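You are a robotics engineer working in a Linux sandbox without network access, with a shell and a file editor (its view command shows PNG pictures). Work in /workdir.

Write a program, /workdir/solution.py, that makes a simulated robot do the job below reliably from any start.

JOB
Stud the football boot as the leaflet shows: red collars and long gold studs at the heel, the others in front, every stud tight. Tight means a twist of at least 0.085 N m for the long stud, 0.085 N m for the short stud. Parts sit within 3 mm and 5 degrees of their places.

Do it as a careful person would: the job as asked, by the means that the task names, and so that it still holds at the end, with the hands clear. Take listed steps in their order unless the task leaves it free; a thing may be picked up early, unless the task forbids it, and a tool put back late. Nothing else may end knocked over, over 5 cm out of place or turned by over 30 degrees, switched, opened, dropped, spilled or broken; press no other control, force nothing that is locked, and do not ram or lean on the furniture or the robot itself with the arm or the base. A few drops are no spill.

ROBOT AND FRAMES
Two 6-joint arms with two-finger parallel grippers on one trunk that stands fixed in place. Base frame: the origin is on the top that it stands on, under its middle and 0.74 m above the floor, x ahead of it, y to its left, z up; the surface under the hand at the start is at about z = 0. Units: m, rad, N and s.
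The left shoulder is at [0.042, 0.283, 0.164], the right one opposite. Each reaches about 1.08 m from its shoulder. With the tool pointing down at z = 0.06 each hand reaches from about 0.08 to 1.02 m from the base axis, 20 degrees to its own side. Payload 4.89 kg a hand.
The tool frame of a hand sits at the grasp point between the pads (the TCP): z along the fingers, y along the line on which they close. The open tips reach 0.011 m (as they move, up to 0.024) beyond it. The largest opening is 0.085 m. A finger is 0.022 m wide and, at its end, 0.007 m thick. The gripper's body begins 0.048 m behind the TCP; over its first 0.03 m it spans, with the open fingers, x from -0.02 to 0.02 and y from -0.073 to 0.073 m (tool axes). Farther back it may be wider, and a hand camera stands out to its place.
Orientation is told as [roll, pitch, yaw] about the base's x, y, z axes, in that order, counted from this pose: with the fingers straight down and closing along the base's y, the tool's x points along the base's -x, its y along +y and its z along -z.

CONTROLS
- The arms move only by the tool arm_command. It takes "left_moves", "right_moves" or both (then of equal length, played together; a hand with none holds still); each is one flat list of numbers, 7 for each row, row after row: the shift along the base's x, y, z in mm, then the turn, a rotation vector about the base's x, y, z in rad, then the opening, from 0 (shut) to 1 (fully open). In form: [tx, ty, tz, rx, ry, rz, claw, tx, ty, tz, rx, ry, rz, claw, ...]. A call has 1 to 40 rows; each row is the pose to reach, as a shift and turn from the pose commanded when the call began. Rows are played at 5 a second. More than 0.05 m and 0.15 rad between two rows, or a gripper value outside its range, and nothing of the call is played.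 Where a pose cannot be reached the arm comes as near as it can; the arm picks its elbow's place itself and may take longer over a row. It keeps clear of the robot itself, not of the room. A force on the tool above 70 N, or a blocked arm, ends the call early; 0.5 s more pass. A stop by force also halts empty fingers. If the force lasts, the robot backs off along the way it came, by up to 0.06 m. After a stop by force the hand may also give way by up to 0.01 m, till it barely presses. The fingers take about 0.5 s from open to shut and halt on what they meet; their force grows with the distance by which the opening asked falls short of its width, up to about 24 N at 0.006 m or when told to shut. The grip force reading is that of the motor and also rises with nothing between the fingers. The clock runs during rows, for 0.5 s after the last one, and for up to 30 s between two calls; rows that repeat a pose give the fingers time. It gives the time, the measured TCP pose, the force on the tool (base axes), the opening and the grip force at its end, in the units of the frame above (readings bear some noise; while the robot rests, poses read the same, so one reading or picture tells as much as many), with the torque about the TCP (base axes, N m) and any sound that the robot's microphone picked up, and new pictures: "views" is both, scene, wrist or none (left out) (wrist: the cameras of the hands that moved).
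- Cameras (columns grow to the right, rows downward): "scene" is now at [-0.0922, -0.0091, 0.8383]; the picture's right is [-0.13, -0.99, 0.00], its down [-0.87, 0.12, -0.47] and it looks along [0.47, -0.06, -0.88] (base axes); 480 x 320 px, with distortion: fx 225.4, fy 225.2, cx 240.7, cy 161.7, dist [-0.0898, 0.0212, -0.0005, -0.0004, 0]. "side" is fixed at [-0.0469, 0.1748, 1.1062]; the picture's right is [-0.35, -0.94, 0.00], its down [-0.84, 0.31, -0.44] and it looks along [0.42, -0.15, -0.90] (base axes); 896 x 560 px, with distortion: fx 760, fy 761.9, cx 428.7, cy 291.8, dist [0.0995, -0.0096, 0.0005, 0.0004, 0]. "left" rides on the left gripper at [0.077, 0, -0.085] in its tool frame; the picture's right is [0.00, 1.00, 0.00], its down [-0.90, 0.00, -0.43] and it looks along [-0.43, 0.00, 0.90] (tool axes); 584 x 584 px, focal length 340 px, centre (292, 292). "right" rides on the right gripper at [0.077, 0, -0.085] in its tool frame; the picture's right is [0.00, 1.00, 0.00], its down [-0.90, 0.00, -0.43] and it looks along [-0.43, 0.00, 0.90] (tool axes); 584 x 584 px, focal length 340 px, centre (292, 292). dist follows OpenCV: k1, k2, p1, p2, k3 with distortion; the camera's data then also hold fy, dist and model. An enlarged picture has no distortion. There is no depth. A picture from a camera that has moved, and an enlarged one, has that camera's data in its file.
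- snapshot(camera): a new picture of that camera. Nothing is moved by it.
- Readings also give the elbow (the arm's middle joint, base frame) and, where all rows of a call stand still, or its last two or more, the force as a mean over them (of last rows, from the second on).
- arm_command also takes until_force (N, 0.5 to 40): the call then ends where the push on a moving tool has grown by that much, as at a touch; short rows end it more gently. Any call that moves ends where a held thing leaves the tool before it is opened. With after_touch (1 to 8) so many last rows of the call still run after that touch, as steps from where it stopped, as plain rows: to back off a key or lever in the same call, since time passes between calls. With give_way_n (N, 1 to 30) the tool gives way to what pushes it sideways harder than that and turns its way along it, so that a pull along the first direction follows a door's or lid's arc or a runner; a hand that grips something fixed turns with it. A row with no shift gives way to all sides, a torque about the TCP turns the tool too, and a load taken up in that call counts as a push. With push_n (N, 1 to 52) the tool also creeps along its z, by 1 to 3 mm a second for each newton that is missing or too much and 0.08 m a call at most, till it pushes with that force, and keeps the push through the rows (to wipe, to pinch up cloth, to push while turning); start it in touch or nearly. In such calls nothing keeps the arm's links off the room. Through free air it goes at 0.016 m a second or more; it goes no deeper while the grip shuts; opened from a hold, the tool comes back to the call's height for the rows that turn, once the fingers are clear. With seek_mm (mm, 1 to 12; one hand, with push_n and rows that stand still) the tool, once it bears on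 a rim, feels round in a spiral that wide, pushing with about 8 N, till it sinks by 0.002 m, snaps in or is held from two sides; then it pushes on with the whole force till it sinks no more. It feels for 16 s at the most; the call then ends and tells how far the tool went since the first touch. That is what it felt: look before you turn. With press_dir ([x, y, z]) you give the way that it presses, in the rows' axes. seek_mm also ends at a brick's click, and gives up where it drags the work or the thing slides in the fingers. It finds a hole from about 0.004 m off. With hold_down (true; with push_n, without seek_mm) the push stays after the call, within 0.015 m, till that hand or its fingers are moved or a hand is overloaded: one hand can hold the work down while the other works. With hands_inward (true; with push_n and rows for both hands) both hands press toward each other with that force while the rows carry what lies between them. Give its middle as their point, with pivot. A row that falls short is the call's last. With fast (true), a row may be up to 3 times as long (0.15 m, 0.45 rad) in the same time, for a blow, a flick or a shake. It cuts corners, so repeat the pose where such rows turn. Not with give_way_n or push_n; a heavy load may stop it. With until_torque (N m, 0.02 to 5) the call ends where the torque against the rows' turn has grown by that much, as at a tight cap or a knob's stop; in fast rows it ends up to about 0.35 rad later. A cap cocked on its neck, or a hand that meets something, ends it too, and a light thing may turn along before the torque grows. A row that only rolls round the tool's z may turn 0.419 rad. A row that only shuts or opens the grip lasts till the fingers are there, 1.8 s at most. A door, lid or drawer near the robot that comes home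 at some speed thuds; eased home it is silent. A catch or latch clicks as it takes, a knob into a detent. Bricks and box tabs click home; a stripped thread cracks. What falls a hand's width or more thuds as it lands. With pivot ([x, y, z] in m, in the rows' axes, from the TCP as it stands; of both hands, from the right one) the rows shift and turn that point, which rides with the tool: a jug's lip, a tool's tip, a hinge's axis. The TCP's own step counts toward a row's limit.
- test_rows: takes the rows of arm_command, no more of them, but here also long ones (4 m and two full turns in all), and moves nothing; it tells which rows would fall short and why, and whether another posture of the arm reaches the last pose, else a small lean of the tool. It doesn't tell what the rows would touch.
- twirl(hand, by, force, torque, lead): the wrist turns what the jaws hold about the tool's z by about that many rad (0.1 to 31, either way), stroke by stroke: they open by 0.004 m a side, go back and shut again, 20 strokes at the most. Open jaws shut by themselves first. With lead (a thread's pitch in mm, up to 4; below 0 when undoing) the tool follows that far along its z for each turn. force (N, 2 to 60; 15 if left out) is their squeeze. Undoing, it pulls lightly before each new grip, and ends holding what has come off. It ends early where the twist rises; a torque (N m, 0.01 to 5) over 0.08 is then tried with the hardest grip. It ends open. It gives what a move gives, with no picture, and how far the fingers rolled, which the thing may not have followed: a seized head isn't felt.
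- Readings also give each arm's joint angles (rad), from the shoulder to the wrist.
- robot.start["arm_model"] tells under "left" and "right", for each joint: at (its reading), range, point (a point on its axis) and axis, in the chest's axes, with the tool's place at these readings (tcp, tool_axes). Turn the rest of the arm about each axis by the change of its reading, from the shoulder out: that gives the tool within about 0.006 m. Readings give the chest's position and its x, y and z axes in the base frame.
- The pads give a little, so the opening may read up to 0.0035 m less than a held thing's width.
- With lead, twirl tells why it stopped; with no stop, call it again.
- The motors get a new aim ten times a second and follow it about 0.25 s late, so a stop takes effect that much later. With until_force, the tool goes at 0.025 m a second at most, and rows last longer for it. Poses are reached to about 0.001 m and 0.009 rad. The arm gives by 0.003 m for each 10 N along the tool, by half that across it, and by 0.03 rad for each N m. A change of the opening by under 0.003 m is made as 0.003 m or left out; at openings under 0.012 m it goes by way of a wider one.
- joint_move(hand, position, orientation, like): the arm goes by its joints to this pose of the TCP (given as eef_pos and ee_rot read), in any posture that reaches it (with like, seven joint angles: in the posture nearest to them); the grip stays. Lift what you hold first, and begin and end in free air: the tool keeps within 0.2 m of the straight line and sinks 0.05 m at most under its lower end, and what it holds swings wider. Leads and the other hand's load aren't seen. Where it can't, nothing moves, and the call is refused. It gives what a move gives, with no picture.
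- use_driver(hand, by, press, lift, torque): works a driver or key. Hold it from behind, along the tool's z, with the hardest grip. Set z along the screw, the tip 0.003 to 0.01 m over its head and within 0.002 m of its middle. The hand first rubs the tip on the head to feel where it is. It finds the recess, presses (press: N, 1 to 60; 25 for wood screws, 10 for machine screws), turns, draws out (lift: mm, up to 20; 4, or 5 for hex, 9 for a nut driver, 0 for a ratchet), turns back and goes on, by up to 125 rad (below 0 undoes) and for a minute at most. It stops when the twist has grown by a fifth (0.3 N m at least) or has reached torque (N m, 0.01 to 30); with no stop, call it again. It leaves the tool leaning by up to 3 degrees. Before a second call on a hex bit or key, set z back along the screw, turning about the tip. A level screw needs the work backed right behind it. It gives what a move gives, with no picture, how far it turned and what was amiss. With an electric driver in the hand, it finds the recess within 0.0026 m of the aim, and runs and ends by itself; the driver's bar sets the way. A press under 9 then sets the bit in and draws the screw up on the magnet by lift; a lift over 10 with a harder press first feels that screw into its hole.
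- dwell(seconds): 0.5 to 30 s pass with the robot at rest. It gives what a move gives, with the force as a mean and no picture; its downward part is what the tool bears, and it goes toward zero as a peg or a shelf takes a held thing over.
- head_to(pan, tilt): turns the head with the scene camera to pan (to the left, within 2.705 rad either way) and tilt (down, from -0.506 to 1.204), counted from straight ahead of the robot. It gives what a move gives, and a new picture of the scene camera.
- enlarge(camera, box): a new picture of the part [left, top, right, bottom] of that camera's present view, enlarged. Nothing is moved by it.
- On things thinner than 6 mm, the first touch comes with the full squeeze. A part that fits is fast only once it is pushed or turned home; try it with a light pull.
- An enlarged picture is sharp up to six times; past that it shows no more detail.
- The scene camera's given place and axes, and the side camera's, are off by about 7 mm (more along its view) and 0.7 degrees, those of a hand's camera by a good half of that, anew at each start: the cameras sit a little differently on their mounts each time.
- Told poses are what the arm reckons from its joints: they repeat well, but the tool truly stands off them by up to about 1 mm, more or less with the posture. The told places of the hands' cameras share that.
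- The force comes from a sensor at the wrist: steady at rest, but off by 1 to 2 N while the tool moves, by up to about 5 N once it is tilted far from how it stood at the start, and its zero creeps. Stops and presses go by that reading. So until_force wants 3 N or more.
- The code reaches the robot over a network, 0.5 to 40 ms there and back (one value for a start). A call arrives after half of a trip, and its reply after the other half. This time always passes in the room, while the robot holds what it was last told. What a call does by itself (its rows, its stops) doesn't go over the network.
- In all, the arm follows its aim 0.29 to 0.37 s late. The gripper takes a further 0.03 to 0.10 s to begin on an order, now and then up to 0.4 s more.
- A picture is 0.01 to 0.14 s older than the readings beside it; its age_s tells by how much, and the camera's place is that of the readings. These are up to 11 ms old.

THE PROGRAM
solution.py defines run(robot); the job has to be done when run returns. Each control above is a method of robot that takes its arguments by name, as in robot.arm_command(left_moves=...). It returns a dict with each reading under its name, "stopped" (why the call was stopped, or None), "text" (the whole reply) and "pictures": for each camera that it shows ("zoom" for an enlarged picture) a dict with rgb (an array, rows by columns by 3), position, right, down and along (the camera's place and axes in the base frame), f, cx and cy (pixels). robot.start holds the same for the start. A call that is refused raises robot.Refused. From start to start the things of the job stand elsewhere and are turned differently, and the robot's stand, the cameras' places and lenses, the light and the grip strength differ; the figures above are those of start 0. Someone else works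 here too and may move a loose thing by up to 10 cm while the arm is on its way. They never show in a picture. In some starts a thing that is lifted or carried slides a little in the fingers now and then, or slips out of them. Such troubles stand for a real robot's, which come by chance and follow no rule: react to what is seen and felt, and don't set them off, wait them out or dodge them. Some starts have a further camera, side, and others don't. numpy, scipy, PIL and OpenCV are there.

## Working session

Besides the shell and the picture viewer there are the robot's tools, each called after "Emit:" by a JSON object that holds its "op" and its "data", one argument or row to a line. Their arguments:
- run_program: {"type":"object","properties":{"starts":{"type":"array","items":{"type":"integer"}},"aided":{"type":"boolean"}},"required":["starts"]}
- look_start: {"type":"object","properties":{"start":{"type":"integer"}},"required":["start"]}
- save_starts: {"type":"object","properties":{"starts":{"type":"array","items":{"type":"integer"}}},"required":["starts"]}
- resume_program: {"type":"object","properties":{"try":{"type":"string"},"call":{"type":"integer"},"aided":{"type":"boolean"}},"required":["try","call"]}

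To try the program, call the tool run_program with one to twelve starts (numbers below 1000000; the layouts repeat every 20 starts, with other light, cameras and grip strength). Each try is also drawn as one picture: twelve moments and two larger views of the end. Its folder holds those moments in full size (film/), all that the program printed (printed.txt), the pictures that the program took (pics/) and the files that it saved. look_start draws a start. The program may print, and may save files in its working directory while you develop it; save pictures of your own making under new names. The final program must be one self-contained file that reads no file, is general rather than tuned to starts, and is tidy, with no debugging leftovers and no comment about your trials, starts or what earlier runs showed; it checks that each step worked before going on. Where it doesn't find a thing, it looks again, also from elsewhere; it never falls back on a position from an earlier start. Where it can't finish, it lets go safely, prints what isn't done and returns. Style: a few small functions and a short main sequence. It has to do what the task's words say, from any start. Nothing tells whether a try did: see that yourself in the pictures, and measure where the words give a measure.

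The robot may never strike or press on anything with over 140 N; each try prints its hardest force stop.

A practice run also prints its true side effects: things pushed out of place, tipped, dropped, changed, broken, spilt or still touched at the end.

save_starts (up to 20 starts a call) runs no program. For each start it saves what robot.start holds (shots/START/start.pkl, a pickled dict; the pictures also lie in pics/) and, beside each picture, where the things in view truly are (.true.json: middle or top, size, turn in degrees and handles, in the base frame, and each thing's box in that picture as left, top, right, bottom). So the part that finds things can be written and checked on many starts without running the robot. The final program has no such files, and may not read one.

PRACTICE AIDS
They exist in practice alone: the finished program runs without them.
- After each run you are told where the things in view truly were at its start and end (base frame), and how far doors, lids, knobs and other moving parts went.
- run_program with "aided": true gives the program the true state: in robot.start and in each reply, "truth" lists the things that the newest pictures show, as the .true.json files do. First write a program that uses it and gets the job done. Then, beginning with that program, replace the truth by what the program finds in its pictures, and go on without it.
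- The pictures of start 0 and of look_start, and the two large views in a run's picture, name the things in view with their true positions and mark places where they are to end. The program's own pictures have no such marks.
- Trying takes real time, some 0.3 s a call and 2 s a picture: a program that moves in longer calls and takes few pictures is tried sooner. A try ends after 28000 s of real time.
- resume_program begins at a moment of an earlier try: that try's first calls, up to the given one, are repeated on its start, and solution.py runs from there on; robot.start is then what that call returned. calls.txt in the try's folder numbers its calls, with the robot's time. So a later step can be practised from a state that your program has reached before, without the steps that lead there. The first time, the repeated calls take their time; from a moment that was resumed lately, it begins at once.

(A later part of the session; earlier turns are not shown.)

Emit:
{"op": "run_program", "data": {
  "starts": [64030,64031,64032,64033,64034,64035,64036,64037,64038,64039]
}}

```text
start 64030: the program ran to its end; ended at 1459 s after 452 calls; force stops 0; side effects: none; picture: runs/053_start64030/film.png
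truly, at the start (base frame, m): football boot middle [0.235, -0.026, 0.086], turned 33.0 degrees; red stud collar middle [0.271, 0.274, 0.014], turned -95.0 degrees; red stud collar middle [0.203, 0.189, 0.014], turned -95.0 degrees; yellow stud collar middle [0.229, 0.283, 0.014], turned -99.0 degrees; yellow stud collar middle [0.207, 0.234, 0.014], turned -95.0 degrees; yellow stud collar middle [0.267, 0.229, 0.014], turned -95.0 degrees; yellow stud collar middle [0.274, 0.175, 0.014], turned 34.0 degrees; long stud middle [0.198, -0.26, 0.025], turned -88.0 degrees; long stud middle [0.259, -0.303, 0.025], turned -88.0 degrees; short stud middle [0.196, -0.216, 0.023], turned -88.0 degrees; short stud middle [0.256, -0.213, 0.023], turned -88.0 degrees; short stud middle [0.258, -0.258, 0.023], turned -88.0 degrees; short stud middle [0.2, -0.305, 0.023], turned -88.0 degrees; boot leaflet middle [0.471, 0.344, 0.133], turned -81.0 degrees; stud board middle [0.228, -0.259, 0.01], turned -88.0 degrees
truly, at the end (base frame, m): football boot middle [0.234, -0.026, 0.086], turned 32.0 degrees; red stud collar middle [0.141, -0.061, 0.169], turned -96.0 degrees; red stud collar middle [0.163, -0.096, 0.169], turned -97.0 degrees; yellow stud collar middle [0.275, -0.035, 0.169], turned -100.0 degrees; yellow stud collar middle [0.317, 0.001, 0.169], turned -119.0 degrees; yellow stud collar middle [0.245, 0.015, 0.169], turned -95.0 degrees; yellow stud collar middle [0.294, 0.037, 0.169], turned 34.0 degrees; long stud middle [0.14, -0.061, 0.178], turned 82.0 degrees; long stud middle [0.163, -0.096, 0.178], turned 82.0 degrees; short stud middle [0.318, 0.001, 0.176], turned 83.0 degrees; short stud middle [0.294, 0.038, 0.176], turned 83.0 degrees; short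 stud middle [0.244, 0.014, 0.176], turned 83.0 degrees; short stud middle [0.275, -0.035, 0.176], turned 22.0 degrees
yellow collar for socket 6: it is no longer where it was seen

start 64031: the program ran to its end; ended at 1415 s after 441 calls; force stops 0; side effects: none; picture: runs/053_start64031/film.png
truly, at the start (base frame, m): football boot middle [0.263, 0.03, 0.086], turned 6.0 degrees; red stud collar middle [0.259, 0.283, 0.014], turned -90.0 degrees; red stud collar middle [0.199, 0.193, 0.014], turned -90.0 degrees; yellow stud collar middle [0.199, 0.283, 0.014], turned -90.0 degrees; yellow stud collar middle [0.199, 0.238, 0.014], turned -90.0 degrees; yellow stud collar middle [0.259, 0.238, 0.014], turned -90.0 degrees; yellow stud collar middle [0.246, 0.188, 0.014], turned -8.0 degrees; long stud middle [0.206, -0.287, 0.025], turned -89.0 degrees; long stud middle [0.267, -0.33, 0.025], turned -89.0 degrees; short stud middle [0.204, -0.242, 0.023], turned -89.0 degrees; short stud middle [0.264, -0.24, 0.023], turned -89.0 degrees; short stud middle [0.265, -0.285, 0.023], turned -89.0 degrees; short stud middle [0.207, -0.331, 0.023], turned -89.0 degrees; boot leaflet middle [0.45, 0.352, 0.133], turned -86.0 degrees
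truly, at the end (base frame, m): football boot middle [0.263, 0.029, 0.086], turned 6.0 degrees; red stud collar middle [0.163, 0.039, 0.169], turned -91.0 degrees; red stud collar middle [0.168, -0.003, 0.169], turned -91.0 degrees; yellow stud collar middle [0.35, 0.016, 0.169], turned -62.0 degrees; yellow stud collar middle [0.345, 0.059, 0.169], turned -74.0 degrees; yellow stud collar middle [0.295, 0.002, 0.169], turned -91.0 degrees; yellow stud collar middle [0.29, 0.06, 0.169], turned -7.0 degrees; long stud middle [0.163, 0.039, 0.178], turned 26.0 degrees; long stud middle [0.167, -0.002, 0.178], turned 69.0 degrees; short stud middle [0.296, 0.003, 0.176], turned 86.0 degrees; short stud middle [0.35, 0.015, 0.176], turned 89.0 degrees; short stud middle [0.345, 0.059, 0.176], turned 86.0 degrees; short stud middle [0.29, 0.061, 0.176], turned 14.0 degrees

start 64032: the program ran to its end; ended at 1469 s after 449 calls; force stops 0; side effects: none; picture: runs/053_start64032/film.png
truly, at the start (base frame, m): football boot middle [0.305, 0.008, 0.086], turned -77.0 degrees; red stud collar middle [0.322, 0.298, 0.014], turned -100.0 degrees; red stud collar middle [0.248, 0.219, 0.014], turned -100.0 degrees; yellow stud collar middle [0.263, 0.308, 0.014], turned -100.0 degrees; yellow stud collar middle [0.255, 0.263, 0.014], turned -100.0 degrees; yellow stud collar middle [0.315, 0.253, 0.014], turned -100.0 degrees; yellow stud collar middle [0.307, 0.209, 0.014], turned -100.0 degrees; long stud middle [0.25, -0.233, 0.025], turned -90.0 degrees; long stud middle [0.31, -0.278, 0.025], turned -90.0 degrees; short stud middle [0.25, -0.188, 0.023], turned -90.0 degrees; short stud middle [0.31, -0.188, 0.023], turned -90.0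 degrees; short stud middle [0.31, -0.233, 0.023], turned -90.0 degrees; short stud middle [0.25, -0.278, 0.023], turned -90.0 degrees; boot leaflet middle [0.495, 0.382, 0.133], turned -91.0 degrees; collar board middle [0.285, 0.258, 0.005], turned -100.0 degrees; yellow duster middle [0.371, -0.478, 0.022], its own corners [[0.342, -0.524, 0.001], [0.256, -0.465, 0.001], [0.408, -0.506, 0.052], [0.43, -0.561, 0.001]], 20% lying open
truly, at the end (base frame, m): football boot middle [0.305, 0.005, 0.086], turned -76.0 degrees; red stud collar middle [0.262, 0.096, 0.169], turned -100.0 degrees; red stud collar middle [0.303, 0.106, 0.169], turned -85.0 degrees; yellow stud collar middle [0.283, -0.03, 0.169], turned -111.0 degrees; yellow stud collar middle [0.304, -0.082, 0.169], turned -103.0 degrees; yellow stud collar middle [0.347, -0.072, 0.169], turned -145.0 degrees; yellow stud collar middle [0.34, -0.017, 0.169], turned -107.0 degrees; long stud middle [0.262, 0.096, 0.178], turned 82.0 degrees; long stud middle [0.303, 0.106, 0.178], turned 82.0 degrees; short stud middle [0.284, -0.031, 0.176], turned 85.0 degrees; short stud middle [0.346, -0.072, 0.176], turned -47.0 degrees; short stud middle [0.304, -0.082, 0.176], turned 82.0 degrees; short stud middle [0.34, -0.017, 0.176], turned 81.0 degrees
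yellow collar for socket 3: it is no longer where it was seen

start 64033: the program ran to its end; ended at 1498 s after 463 calls; force stops 0; side effects: none; picture: runs/053_start64033/film.png
truly, at the start (base frame, m): football boot middle [0.319, -0.047, 0.086], turned 30.0 degrees; red stud collar middle [0.315, 0.275, 0.014], turned -90.0 degrees; red stud collar middle [0.255, 0.185, 0.014], turned -90.0 degrees; yellow stud collar middle [0.255, 0.275, 0.014], turned -90.0 degrees; yellow stud collar middle [0.255, 0.23, 0.014], turned -90.0 degrees; yellow stud collar middle [0.315, 0.23, 0.014], turned -90.0 degrees; yellow stud collar middle [0.299, 0.188, 0.014], turned 52.0 degrees; long stud middle [0.25, -0.282, 0.025], turned -94.0 degrees; long stud middle [0.306, -0.332, 0.025], turned -94.0 degrees; short stud middle [0.253, -0.238, 0.023], turned -94.0 degrees; short stud middle [0.313, -0.242, 0.023], turned -94.0 degrees; short stud middle [0.31, -0.287, 0.023], turned -94.0 degrees; short stud middle [0.246, -0.327, 0.023], turned -94.0 degrees; boot leaflet middle [0.504, 0.337, 0.133], turned -84.0 degrees; stud board middle [0.28, -0.285, 0.01], turned -94.0 degrees; yellow duster middle [0.371, -0.528, 0.022], its own corners [[0.342, -0.574, 0.001], [0.256, -0.515, 0.001], [0.408, -0.556, 0.052], [0.43, -0.611, 0.001]], 20% lying open
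truly, at the end (base frame, m): football boot middle [0.319, -0.047, 0.086], turned 30.0 degrees; red stud collar middle [0.245, -0.114, 0.169], turned -90.0 degrees; red stud collar middle [0.224, -0.078, 0.169], turned -117.0 degrees; yellow stud collar middle [0.403, -0.023, 0.169], turned -90.0 degrees; yellow stud collar middle [0.381, 0.015, 0.169], turned -91.0 degrees; yellow stud collar middle [0.359, -0.057, 0.169], turned -91.0 degrees; yellow stud collar middle [0.33, -0.006, 0.169], turned 53.0 degrees; long stud middle [0.224, -0.078, 0.178], turned 29.0 degrees; long stud middle [0.245, -0.114, 0.178], turned 83.0 degrees; short stud middle [0.33, -0.007, 0.176], turned 83.0 degrees; short stud middle [0.359, -0.057, 0.176], turned 82.0 degrees; short stud middle [0.403, -0.023, 0.176], turned 80.0 degrees; short stud middle [0.381, 0.015, 0.176], turned 82.0 degrees
long stud for socket 1: it slipped out

start 64034: the program ran to its end; ended at 1510 s after 468 calls; force stops 0; side effects: none; picture: runs/053_start64034/film.png
truly, at the start (base frame, m): football boot middle [0.344, -0.014, 0.086], turned -79.0 degrees; red stud collar middle [0.371, 0.273, 0.014], turned -91.0 degrees; red stud collar middle [0.323, 0.173, 0.014], turned -10.0 degrees; yellow stud collar middle [0.311, 0.274, 0.014], turned -91.0 degrees; yellow stud collar middle [0.311, 0.229, 0.014], turned -91.0 degrees; yellow stud collar middle [0.371, 0.228, 0.014], turned -91.0 degrees; yellow stud collar middle [0.37, 0.183, 0.014], turned -91.0 degrees; long stud middle [0.302, -0.277, 0.025], turned -91.0 degrees; long stud middle [0.362, -0.323, 0.025], turned -91.0 degrees; short stud middle [0.303, -0.232, 0.023], turned -91.0 degrees; short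 stud middle [0.363, -0.233, 0.023], turned -91.0 degrees; short stud middle [0.362, -0.278, 0.023], turned -91.0 degrees; short stud middle [0.302, -0.322, 0.023], turned -91.0 degrees; boot leaflet middle [0.573, 0.289, 0.133], turned -83.0 degrees; stud board middle [0.332, -0.277, 0.01], turned -91.0 degrees; collar board middle [0.341, 0.229, 0.005], turned -91.0 degrees
truly, at the end (base frame, m): football boot middle [0.346, -0.013, 0.086], turned -77.0 degrees; red stud collar middle [0.304, 0.077, 0.169], turned -92.0 degrees; red stud collar middle [0.344, 0.088, 0.169], turned -80.0 degrees; yellow stud collar middle [0.387, -0.091, 0.169], turned -91.0 degrees; yellow stud collar middle [0.325, -0.049, 0.169], turned -91.0 degrees; yellow stud collar middle [0.381, -0.036, 0.169], turned -91.0 degrees; yellow stud collar middle [0.344, -0.101, 0.169], turned -108.0 degrees; long stud middle [0.344, 0.087, 0.178], turned 82.0 degrees; long stud middle [0.303, 0.078, 0.178], turned 82.0 degrees; short stud middle [0.324, -0.049, 0.176], turned 82.0 degrees; short stud middle [0.344, -0.101, 0.176], turned 82.0 degrees; short stud middle [0.387, -0.091, 0.176], turned 83.0 degrees; short stud middle [0.381, -0.036, 0.176], turned 82.0 degrees
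red collar for socket 1: it does not sit on its socket

start 64035: the program ran to its end; ended at 1455 s after 452 calls; force stops 0; side effects: none; picture: runs/053_start64035/film.png
truly, at the start (base frame, m): football boot middle [0.301, 0.004, 0.086], turned -70.0 degrees; red stud collar middle [0.307, 0.322, 0.014], turned -83.0 degrees; red stud collar middle [0.258, 0.226, 0.014], turned -83.0 degrees; yellow stud collar middle [0.248, 0.315, 0.014], turned -83.0 degrees; yellow stud collar middle [0.253, 0.271, 0.014], turned -83.0 degrees; yellow stud collar middle [0.313, 0.278, 0.014], turned -83.0 degrees; yellow stud collar middle [0.318, 0.233, 0.014], turned -83.0 degrees; long stud middle [0.255, -0.24, 0.025], turned -90.0 degrees; long stud middle [0.315, -0.285, 0.025], turned -90.0 degrees; short stud middle [0.255, -0.195, 0.023], turned -90.0 degrees; short stud middle [0.315, -0.195, 0.023], turned -90.0 degrees; short stud middle [0.315, -0.24, 0.023], turned -90.0 degrees; short stud middle [0.255, -0.285, 0.023], turned -90.0 degrees; boot leaflet middle [0.504, 0.4, 0.133], turned -91.0 degrees; stud board middle [0.285, -0.24, 0.01], turned -90.0 degrees; collar board middle [0.283, 0.274, 0.005], turned -83.0 degrees
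truly, at the end (base frame, m): football boot middle [0.3, 0.003, 0.086], turned -70.0 degrees; red stud collar middle [0.247, 0.088, 0.169], turned -84.0 degrees; red stud collar middle [0.287, 0.103, 0.169], turned -83.0 degrees; yellow stud collar middle [0.337, -0.015, 0.169], turned -61.0 degrees; yellow stud collar middle [0.282, -0.034, 0.169], turned -84.0 degrees; yellow stud collar middle [0.35, -0.069, 0.169], turned -82.0 degrees; yellow stud collar middle [0.308, -0.084, 0.169], turned -83.0 degrees; long stud middle [0.247, 0.088, 0.178], turned 88.0 degrees; long stud middle [0.286, 0.102, 0.178], turned 83.0 degrees; short stud middle [0.283, -0.035, 0.176], turned 84.0 degrees; short stud middle [0.337, -0.015, 0.176], turned 143.0 degrees; short stud middle [0.308, -0.084, 0.176], turned 83.0 degrees; short stud middle [0.349, -0.069, 0.176], turned 82.0 degrees
yellow collar for socket 3: it is no longer where it was seen

start 64036: the program ran to its end; ended at 1460 s after 435 calls; force stops 0; side effects: none; picture: runs/053_start64036/film.png
truly, at the start (base frame, m): football boot middle [0.295, -0.061, 0.086], turned -3.0 degrees; red stud collar middle [0.315, 0.325, 0.014], turned -90.0 degrees; red stud collar middle [0.255, 0.235, 0.014], turned -90.0 degrees; yellow stud collar middle [0.255, 0.325, 0.014], turned -90.0 degrees; yellow stud collar middle [0.236, 0.288, 0.014], turned -154.0 degrees; yellow stud collar middle [0.315, 0.28, 0.014], turned -90.0 degrees; yellow stud collar middle [0.315, 0.235, 0.014], turned -90.0 degrees; long stud middle [0.247, -0.216, 0.025], turned -90.0 degrees; long stud middle [0.307, -0.261, 0.025], turned -90.0 degrees; short stud middle [0.247, -0.171, 0.023], turned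 -90.0 degrees; short stud middle [0.307, -0.171, 0.023], turned -90.0 degrees; short stud middle [0.307, -0.216, 0.023], turned -90.0 degrees; short stud middle [0.247, -0.261, 0.023], turned -90.0 degrees; boot leaflet middle [0.505, 0.314, 0.133], turned -96.0 degrees
truly, at the end (base frame, m): football boot middle [0.294, -0.063, 0.086], turned -3.0 degrees; red stud collar middle [0.195, -0.078, 0.169], turned -91.0 degrees; red stud collar middle [0.198, -0.036, 0.169], turned -91.0 degrees; yellow stud collar middle [0.322, -0.093, 0.169], turned -91.0 degrees; yellow stud collar middle [0.377, -0.089, 0.169], turned -154.0 degrees; yellow stud collar middle [0.326, -0.036, 0.169], turned -91.0 degrees; yellow stud collar middle [0.38, -0.045, 0.169], turned -90.0 degrees; long stud middle [0.195, -0.078, 0.178], turned 82.0 degrees; long stud middle [0.198, -0.036, 0.178], turned 82.0 degrees; short stud middle [0.322, -0.093, 0.176], turned 22.0 degrees; short stud middle [0.38, -0.045, 0.176], turned 22.0 degrees; short stud middle [0.326, -0.035, 0.176], turned 80.0 degrees; short stud middle [0.378, -0.089, 0.176], turned 82.0 degrees

start 64037: the program ran to its end; ended at 1411 s after 439 calls; force stops 0; side effects: none; picture: runs/053_start64037/film.png
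truly, at the start (base frame, m): football boot middle [0.254, -0.02, 0.086], turned 178.0 degrees; red stud collar middle [0.315, 0.326, 0.014], turned -89.0 degrees; red stud collar middle [0.258, 0.235, 0.014], turned -89.0 degrees; yellow stud collar middle [0.255, 0.325, 0.014], turned -89.0 degrees; yellow stud collar middle [0.257, 0.28, 0.014], turned -89.0 degrees; yellow stud collar middle [0.317, 0.281, 0.014], turned -89.0 degrees; yellow stud collar middle [0.318, 0.236, 0.014], turned -89.0 degrees; long stud middle [0.255, -0.218, 0.025], turned -87.0 degrees; long stud middle [0.317, -0.26, 0.025], turned -87.0 degrees; short stud middle [0.253, -0.174, 0.023], turned -87.0 degrees; short stud middle [0.313, -0.17, 0.023], turned -87.0 degrees; short stud middle [0.315, -0.215, 0.023], turned -87.0 degrees; short stud middle [0.257, -0.263, 0.023], turned -87.0 degrees; boot leaflet middle [0.509, 0.336, 0.133], turned -78.0 degrees
truly, at the end (base frame, m): football boot middle [0.253, -0.021, 0.086], turned 178.0 degrees; red stud collar middle [0.35, -0.045, 0.169], turned -89.0 degrees; red stud collar middle [0.351, -0.003, 0.169], turned -88.0 degrees; yellow stud collar middle [0.222, -0.049, 0.169], turned -89.0 degrees; yellow stud collar middle [0.224, 0.009, 0.169], turned -89.0 degrees; yellow stud collar middle [0.168, -0.04, 0.169], turned -89.0 degrees; yellow stud collar middle [0.169, 0.004, 0.169], turned -89.0 degrees; long stud middle [0.35, -0.045, 0.178], turned 84.0 degrees; long stud middle [0.351, -0.003, 0.178], turned 85.0 degrees; short stud middle [0.222, -0.049, 0.176], turned 84.0 degrees; short stud middle [0.224, 0.009, 0.176], turned 85.0 degrees; short stud middle [0.167, -0.041, 0.176], turned 84.0 degrees;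 short stud middle [0.168, 0.003, 0.176], turned 84.0 degrees

start 64038: the program ran to its end; ended at 1434 s after 436 calls; force stops 0; side effects: none; picture: runs/053_start64038/film.png
truly, at the start (base frame, m): football boot middle [0.279, -0.034, 0.086], turned 36.0 degrees; red stud collar middle [0.306, 0.284, 0.014], turned -86.0 degrees; red stud collar middle [0.259, 0.181, 0.014], turned 119.0 degrees; yellow stud collar middle [0.246, 0.28, 0.014], turned -86.0 degrees; yellow stud collar middle [0.249, 0.235, 0.014], turned -86.0 degrees; yellow stud collar middle [0.328, 0.237, 0.014], turned -88.0 degrees; yellow stud collar middle [0.326, 0.175, 0.014], turned -130.0 degrees; long stud middle [0.252, -0.262, 0.025], turned -89.0 degrees; long stud middle [0.313, -0.306, 0.025], turned -89.0 degrees; short stud middle [0.252, -0.217, 0.023], turned -89.0 degrees; short stud middle [0.312, -0.216, 0.023], turned -89.0 degrees; short stud middle [0.312, -0.261, 0.023], turned -89.0 degrees; short stud middle [0.253, -0.307, 0.023], turned -89.0 degrees; boot leaflet middle [0.495, 0.328, 0.133], turned -96.0 degrees; stud board middle [0.282, -0.261, 0.01], turned -89.0 degrees; yellow duster middle [0.371, -0.528, 0.022], its own corners [[0.342, -0.574, 0.001], [0.256, -0.515, 0.001], [0.408, -0.556, 0.052], [0.43, -0.611, 0.001]], 20% lying open
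truly, at the end (base frame, m): football boot middle [0.279, -0.034, 0.086], turned 35.0 degrees; red stud collar middle [0.211, -0.108, 0.169], turned -88.0 degrees; red stud collar middle [0.187, -0.074, 0.169], turned 118.0 degrees; yellow stud collar middle [0.287, 0.007, 0.169], turned -87.0 degrees; yellow stud collar middle [0.32, -0.041, 0.169], turned -87.0 degrees; yellow stud collar middle [0.335, 0.033, 0.169], turned -88.0 degrees; yellow stud collar middle [0.36, -0.003, 0.169], turned -132.0 degrees; long stud middle [0.187, -0.074, 0.178], turned 81.0 degrees; long stud middle [0.211, -0.108, 0.178], turned 83.0 degrees; short stud middle [0.361, -0.003, 0.176], turned 82.0 degrees; short stud middle [0.32, -0.041, 0.176], turned 82.0 degrees; short stud middle [0.286, 0.007, 0.176], turned 82.0 degrees; short stud middle [0.335, 0.033, 0.176], turned 80.0 degrees

start 64039: the program ran to its end; ended at 1459 s after 459 calls; force stops 0; side effects: none; picture: runs/053_start64039/film.png
truly, at the start (base frame, m): football boot middle [0.248, -0.075, 0.086], turned 107.0 degrees; red stud collar middle [0.265, 0.225, 0.014], turned -90.0 degrees; red stud collar middle [0.205, 0.135, 0.014], turned -90.0 degrees; yellow stud collar middle [0.205, 0.225, 0.014], turned -90.0 degrees; yellow stud collar middle [0.205, 0.18, 0.014], turned -90.0 degrees; yellow stud collar middle [0.265, 0.18, 0.014], turned -90.0 degrees; yellow stud collar middle [0.265, 0.135, 0.014], turned -90.0 degrees; long stud middle [0.195, -0.329, 0.025], turned -90.0 degrees; long stud middle [0.255, -0.374, 0.025], turned -90.0 degrees; short stud middle [0.195, -0.284, 0.023], turned -90.0 degrees; short stud middle [0.255, -0.284, 0.023], turned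 -90.0 degrees; short stud middle [0.255, -0.329, 0.023], turned -90.0 degrees; short stud middle [0.195, -0.374, 0.023], turned -90.0 degrees; yellow duster middle [0.322, -0.578, 0.022], its own corners [[0.292, -0.624, 0.001], [0.207, -0.565, 0.001], [0.358, -0.606, 0.052], [0.38, -0.661, 0.001]], 20% lying open; boot leaflet middle [0.441, 0.304, 0.133], turned -88.0 degrees
truly, at the end (base frame, m): football boot middle [0.247, -0.075, 0.086], turned 106.0 degrees; red stud collar middle [0.295, -0.162, 0.169], turned -91.0 degrees; red stud collar middle [0.255, -0.174, 0.169], turned -61.0 degrees; yellow stud collar middle [0.245, 0.013, 0.169], turned -91.0 degrees; yellow stud collar middle [0.203, 0.001, 0.169], turned -90.0 degrees; yellow stud collar middle [0.212, -0.054, 0.169], turned -90.0 degrees; yellow stud collar middle [0.267, -0.037, 0.169], turned -90.0 degrees; long stud middle [0.255, -0.175, 0.178], turned 49.0 degrees; long stud middle [0.295, -0.163, 0.178], turned 86.0 degrees; short stud middle [0.211, -0.054, 0.176], turned 26.0 degrees; short stud middle [0.267, -0.038, 0.176], turned 145.0 degrees; short stud middle [0.202, 0.001, 0.176], turned 86.0 degrees; short stud middle [0.245, 0.013, 0.176], turned 10.0 degrees
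long stud for socket 1: the fingers came down on something
```

```bash
cd /workdir; for s in 64034 64033 64039; do ls runs/053_start$s/pics | grep -v json | tr '\n' ' ' | cut -c1-1500; echo; echo; done; sed -n 55,125p runs/053_start64034/calls.txt | tr '\n' ';'; cat work/mont.py
```

```text
000_left.png 000_right.png 000_scene.png 000_side.png 001_left.png 002_right.png 003_scene.png 012_right.png 016_right.png 020_right.png 023_right.png 027_right.png 031_right.png 040_left.png 044_left.png 048_left.png 051_left.png 055_left.png 059_left.png 065_left.png 066_zoom.png 072_zoom.png 076_zoom.png 085_zoom.png 094_zoom.png 097_left.png 098_zoom.png 103_zoom.png 107_zoom.png 115_zoom.png 123_zoom.png 126_left.png 127_zoom.png 132_zoom.png 136_zoom.png 144_zoom.png 153_zoom.png 160_right.png 161_zoom.png 166_zoom.png 170_zoom.png 178_zoom.png 202_right.png 203_zoom.png 208_zoom.png 212_zoom.png 219_zoom.png 247_left.png 248_zoom.png 253_zoom.png 257_zoom.png 264_zoom.png 270_zoom.png 273_left.png 274_zoom.png 278_zoom.png 283_zoom.png 290_zoom.png 296_zoom.png 299_left.png 300_zoom.png 304_zoom.png 309_zoom.png 316_zoom.png 322_zoom.png 325_left.png 326_zoom.png 330_zoom.png 334_zoom.png 342_zoom.png 350_zoom.png 356_right.png 357_zoom.png 361_zoom.png 366_zoom.png 373_zoom.png 397_right.png 398_zoom.png 399_zoom.png 403_zoom.png 407_zoom.png 414_zoom.png 437_right.png 438_zoom.png 442_zoom.png 446_zoom.png 453_zoom.png 476_right.png 477_zoom.png 478_zoom.png 482_zoom.png 486_zoom.png 493_zoom.png 


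000_left.png 000_right.png 000_scene.png 000_side.png 001_left.png 002_right.png 003_scene.png 012_right.png 016_right.png 020_right.png 023_right.png 027_right.png 031_right.png 040_left.png 044_left.png 048_left.png 051_left.png 055_left.png 059_left.png 066_left.png 067_zoom.png 072_zoom.png 076_zoom.png 084_zoom.png 092_zoom.png 095_left.png 096_zoom.png 101_zoom.png 105_zoom.png 113_zoom.png 120_zoom.png 127_right.png 128_zoom.png 133_zoom.png 137_zoom.png 144_right.png 146_right.png 147_zoom.png 152_zoom.png 177_zoom.png 201_right.png 202_zoom.png 207_zoom.png 211_zoom.png 218_zoom.png 246_left.png 247_zoom.png 252_zoom.png 256_zoom.png 263_zoom.png 269_zoom.png 272_left.png 273_zoom.png 277_zoom.png 282_zoom.png 289_zoom.png 295_zoom.png 298_left.png 299_zoom.png 303_zoom.png 308_zoom.png 315_zoom.png 321_zoom.png 324_left.png 325_zoom.png 329_zoom.png 333_zoom.png 341_zoom.png 347_zoom.png 353_right.png 354_zoom.png 358_zoom.png 362_zoom.png 370_zoom.png 394_right.png 395_zoom.png 399_zoom.png 403_zoom.png 410_zoom.png 433_right.png 434_zoom.png 439_zoom.png 443_zoom.png 450_zoom.png 473_right.png 474_zoom.png 478_zoom.png 482_zoom.png 489_zoom.png 


000_left.png 000_right.png 000_scene.png 000_side.png 001_left.png 002_right.png 003_scene.png 012_right.png 016_right.png 020_right.png 023_right.png 027_right.png 031_right.png 040_left.png 044_left.png 048_left.png 051_left.png 055_left.png 059_left.png 065_left.png 066_zoom.png 072_zoom.png 076_zoom.png 084_zoom.png 091_zoom.png 095_left.png 096_zoom.png 101_zoom.png 105_zoom.png 113_zoom.png 120_zoom.png 127_right.png 128_zoom.png 135_zoom.png 140_right.png 143_right.png 144_zoom.png 149_zoom.png 153_zoom.png 161_zoom.png 186_right.png 187_zoom.png 192_zoom.png 196_zoom.png 203_zoom.png 231_left.png 232_zoom.png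 237_zoom.png 241_zoom.png 248_zoom.png 254_zoom.png 257_left.png 258_zoom.png 263_zoom.png 267_zoom.png 274_zoom.png 282_zoom.png 285_left.png 286_zoom.png 291_zoom.png 295_zoom.png 302_zoom.png 310_zoom.png 313_left.png 314_zoom.png 319_zoom.png 323_zoom.png 330_zoom.png 337_zoom.png 343_right.png 344_zoom.png 351_zoom.png 355_zoom.png 362_zoom.png 386_right.png 387_zoom.png 391_zoom.png 395_zoom.png 402_zoom.png 425_right.png 426_zoom.png 430_zoom.png 434_zoom.png 441_zoom.png 464_right.png 465_zoom.png 473_zoom.png 477_zoom.png 484_zoom.png 


55 96.0 s arm_command;56 104.0 s arm_command;57 104.0 s enlarge;58 105.1 s arm_command;59 106.9 s arm_command;60 108.0 s arm_command;61 108.0 s enlarge;62 109.4 s arm_command;63 110.7 s arm_command;64 112.8 s arm_command;65 114.7 s arm_command;66 114.7 s test_rows;67 116.8 s arm_command;68 116.8 s enlarge;69 117.9 s arm_command;70 119.3 s arm_command;71 120.4 s arm_command;72 137.9 s arm_command;73 139.6 s arm_command;74 140.7 s arm_command;75 141.8 s arm_command;76 141.8 s enlarge;77 142.9 s arm_command;78 144.6 s arm_command;79 144.6 s snapshot;80 144.7 s enlarge;81 144.8 s test_rows;82 146.5 s arm_command;83 148.2 s arm_command;84 148.2 s enlarge;85 149.4 s arm_command;86 151.2 s arm_command;87 152.3 s arm_command;88 152.3 s enlarge;89 153.7 s arm_command;90 155.0 s arm_command;91 156.2 s arm_command;92 157.7 s arm_command;93 157.8 s test_rows;94 159.2 s arm_command;95 159.2 s enlarge;96 160.4 s arm_command;97 161.8 s arm_command;98 162.9 s arm_command;99 164.2 s arm_command;100 165.2 s arm_command;101 166.3 s arm_command;102 166.3 s enlarge;103 167.5 s arm_command;104 169.2 s arm_command;105 169.2 s snapshot;106 169.4 s enlarge;107 169.6 s test_rows;108 170.9 s arm_command;109 178.9 s arm_command;110 178.9 s enlarge;111 180.0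 s arm_command;112 181.8 s arm_command;113 182.9 s arm_command;114 182.9 s enlarge;115 184.3 s arm_command;116 185.6 s arm_command;117 187.7 s arm_command;118 190.2 s arm_command;119 190.2 s test_rows;120 191.7 s arm_command;121 191.7 s enlarge;122 192.8 s arm_command;123 194.2 s arm_command;124 195.3 s arm_command;125 199.5 s arm_command;import cv2,numpy as np,sys
def mont(files,out='/workdir/work/a.png',cols=3,size=480):
    L=[]
    for f in files:
        im=cv2.imread(f) if isinstance(f,str) else f
        s=size/max(im.shape[:2]); im=cv2.resize(im,None,fx=s,fy=s,interpolation=cv2.INTER_AREA if s<1 else cv2.INTER_CUBIC)
        c=np.zeros((size,size,3),np.uint8); c[:im.shape[0],:im.shape[1]]=im[:size,:size]
        if isinstance(f,str): cv2.putText(c,f.split('/')[-1][:-4],(3,14),0,0.45,(0,255,0),1)
        L.append(c)
    while len(L)%cols: L.append(np.zeros_like(L[0]))
    cv2.imwrite(out,np.vstack([np.hstack(L[i:i+cols]) for i in range(0,len(L),cols)]))
if __name__=='__main__':
    mont(sys.argv[3:],cols=int(sys.argv[1]),size=int(sys.argv[2]))
```

View /workdir/runs/053_start64034/film.png

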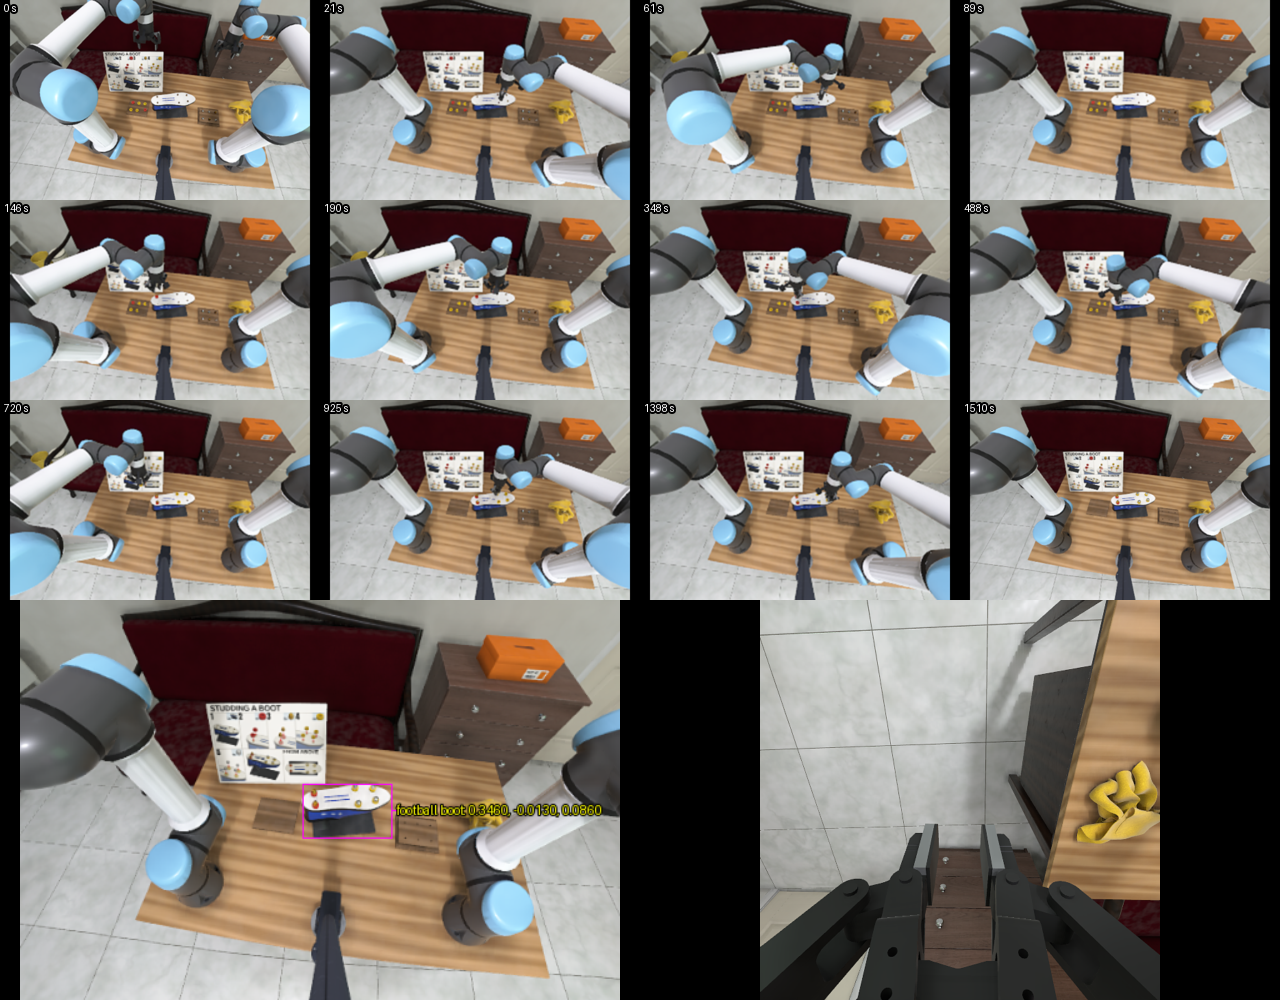

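```bash
cd /workdir && P=runs/053_start64034/pics; Q=runs/053_start64033/pics; python3 work/mont.py 4 330 $P/076_zoom.png $P/085_zoom.png $P/094_zoom.png $P/097_left.png $P/098_zoom.png $P/107_zoom.png $P/115_zoom.png $P/123_zoom.png $Q/137_zoom.png $Q/146_right.png $Q/147_zoom.png $Q/177_zoom.png
```

```text
(no output)
```

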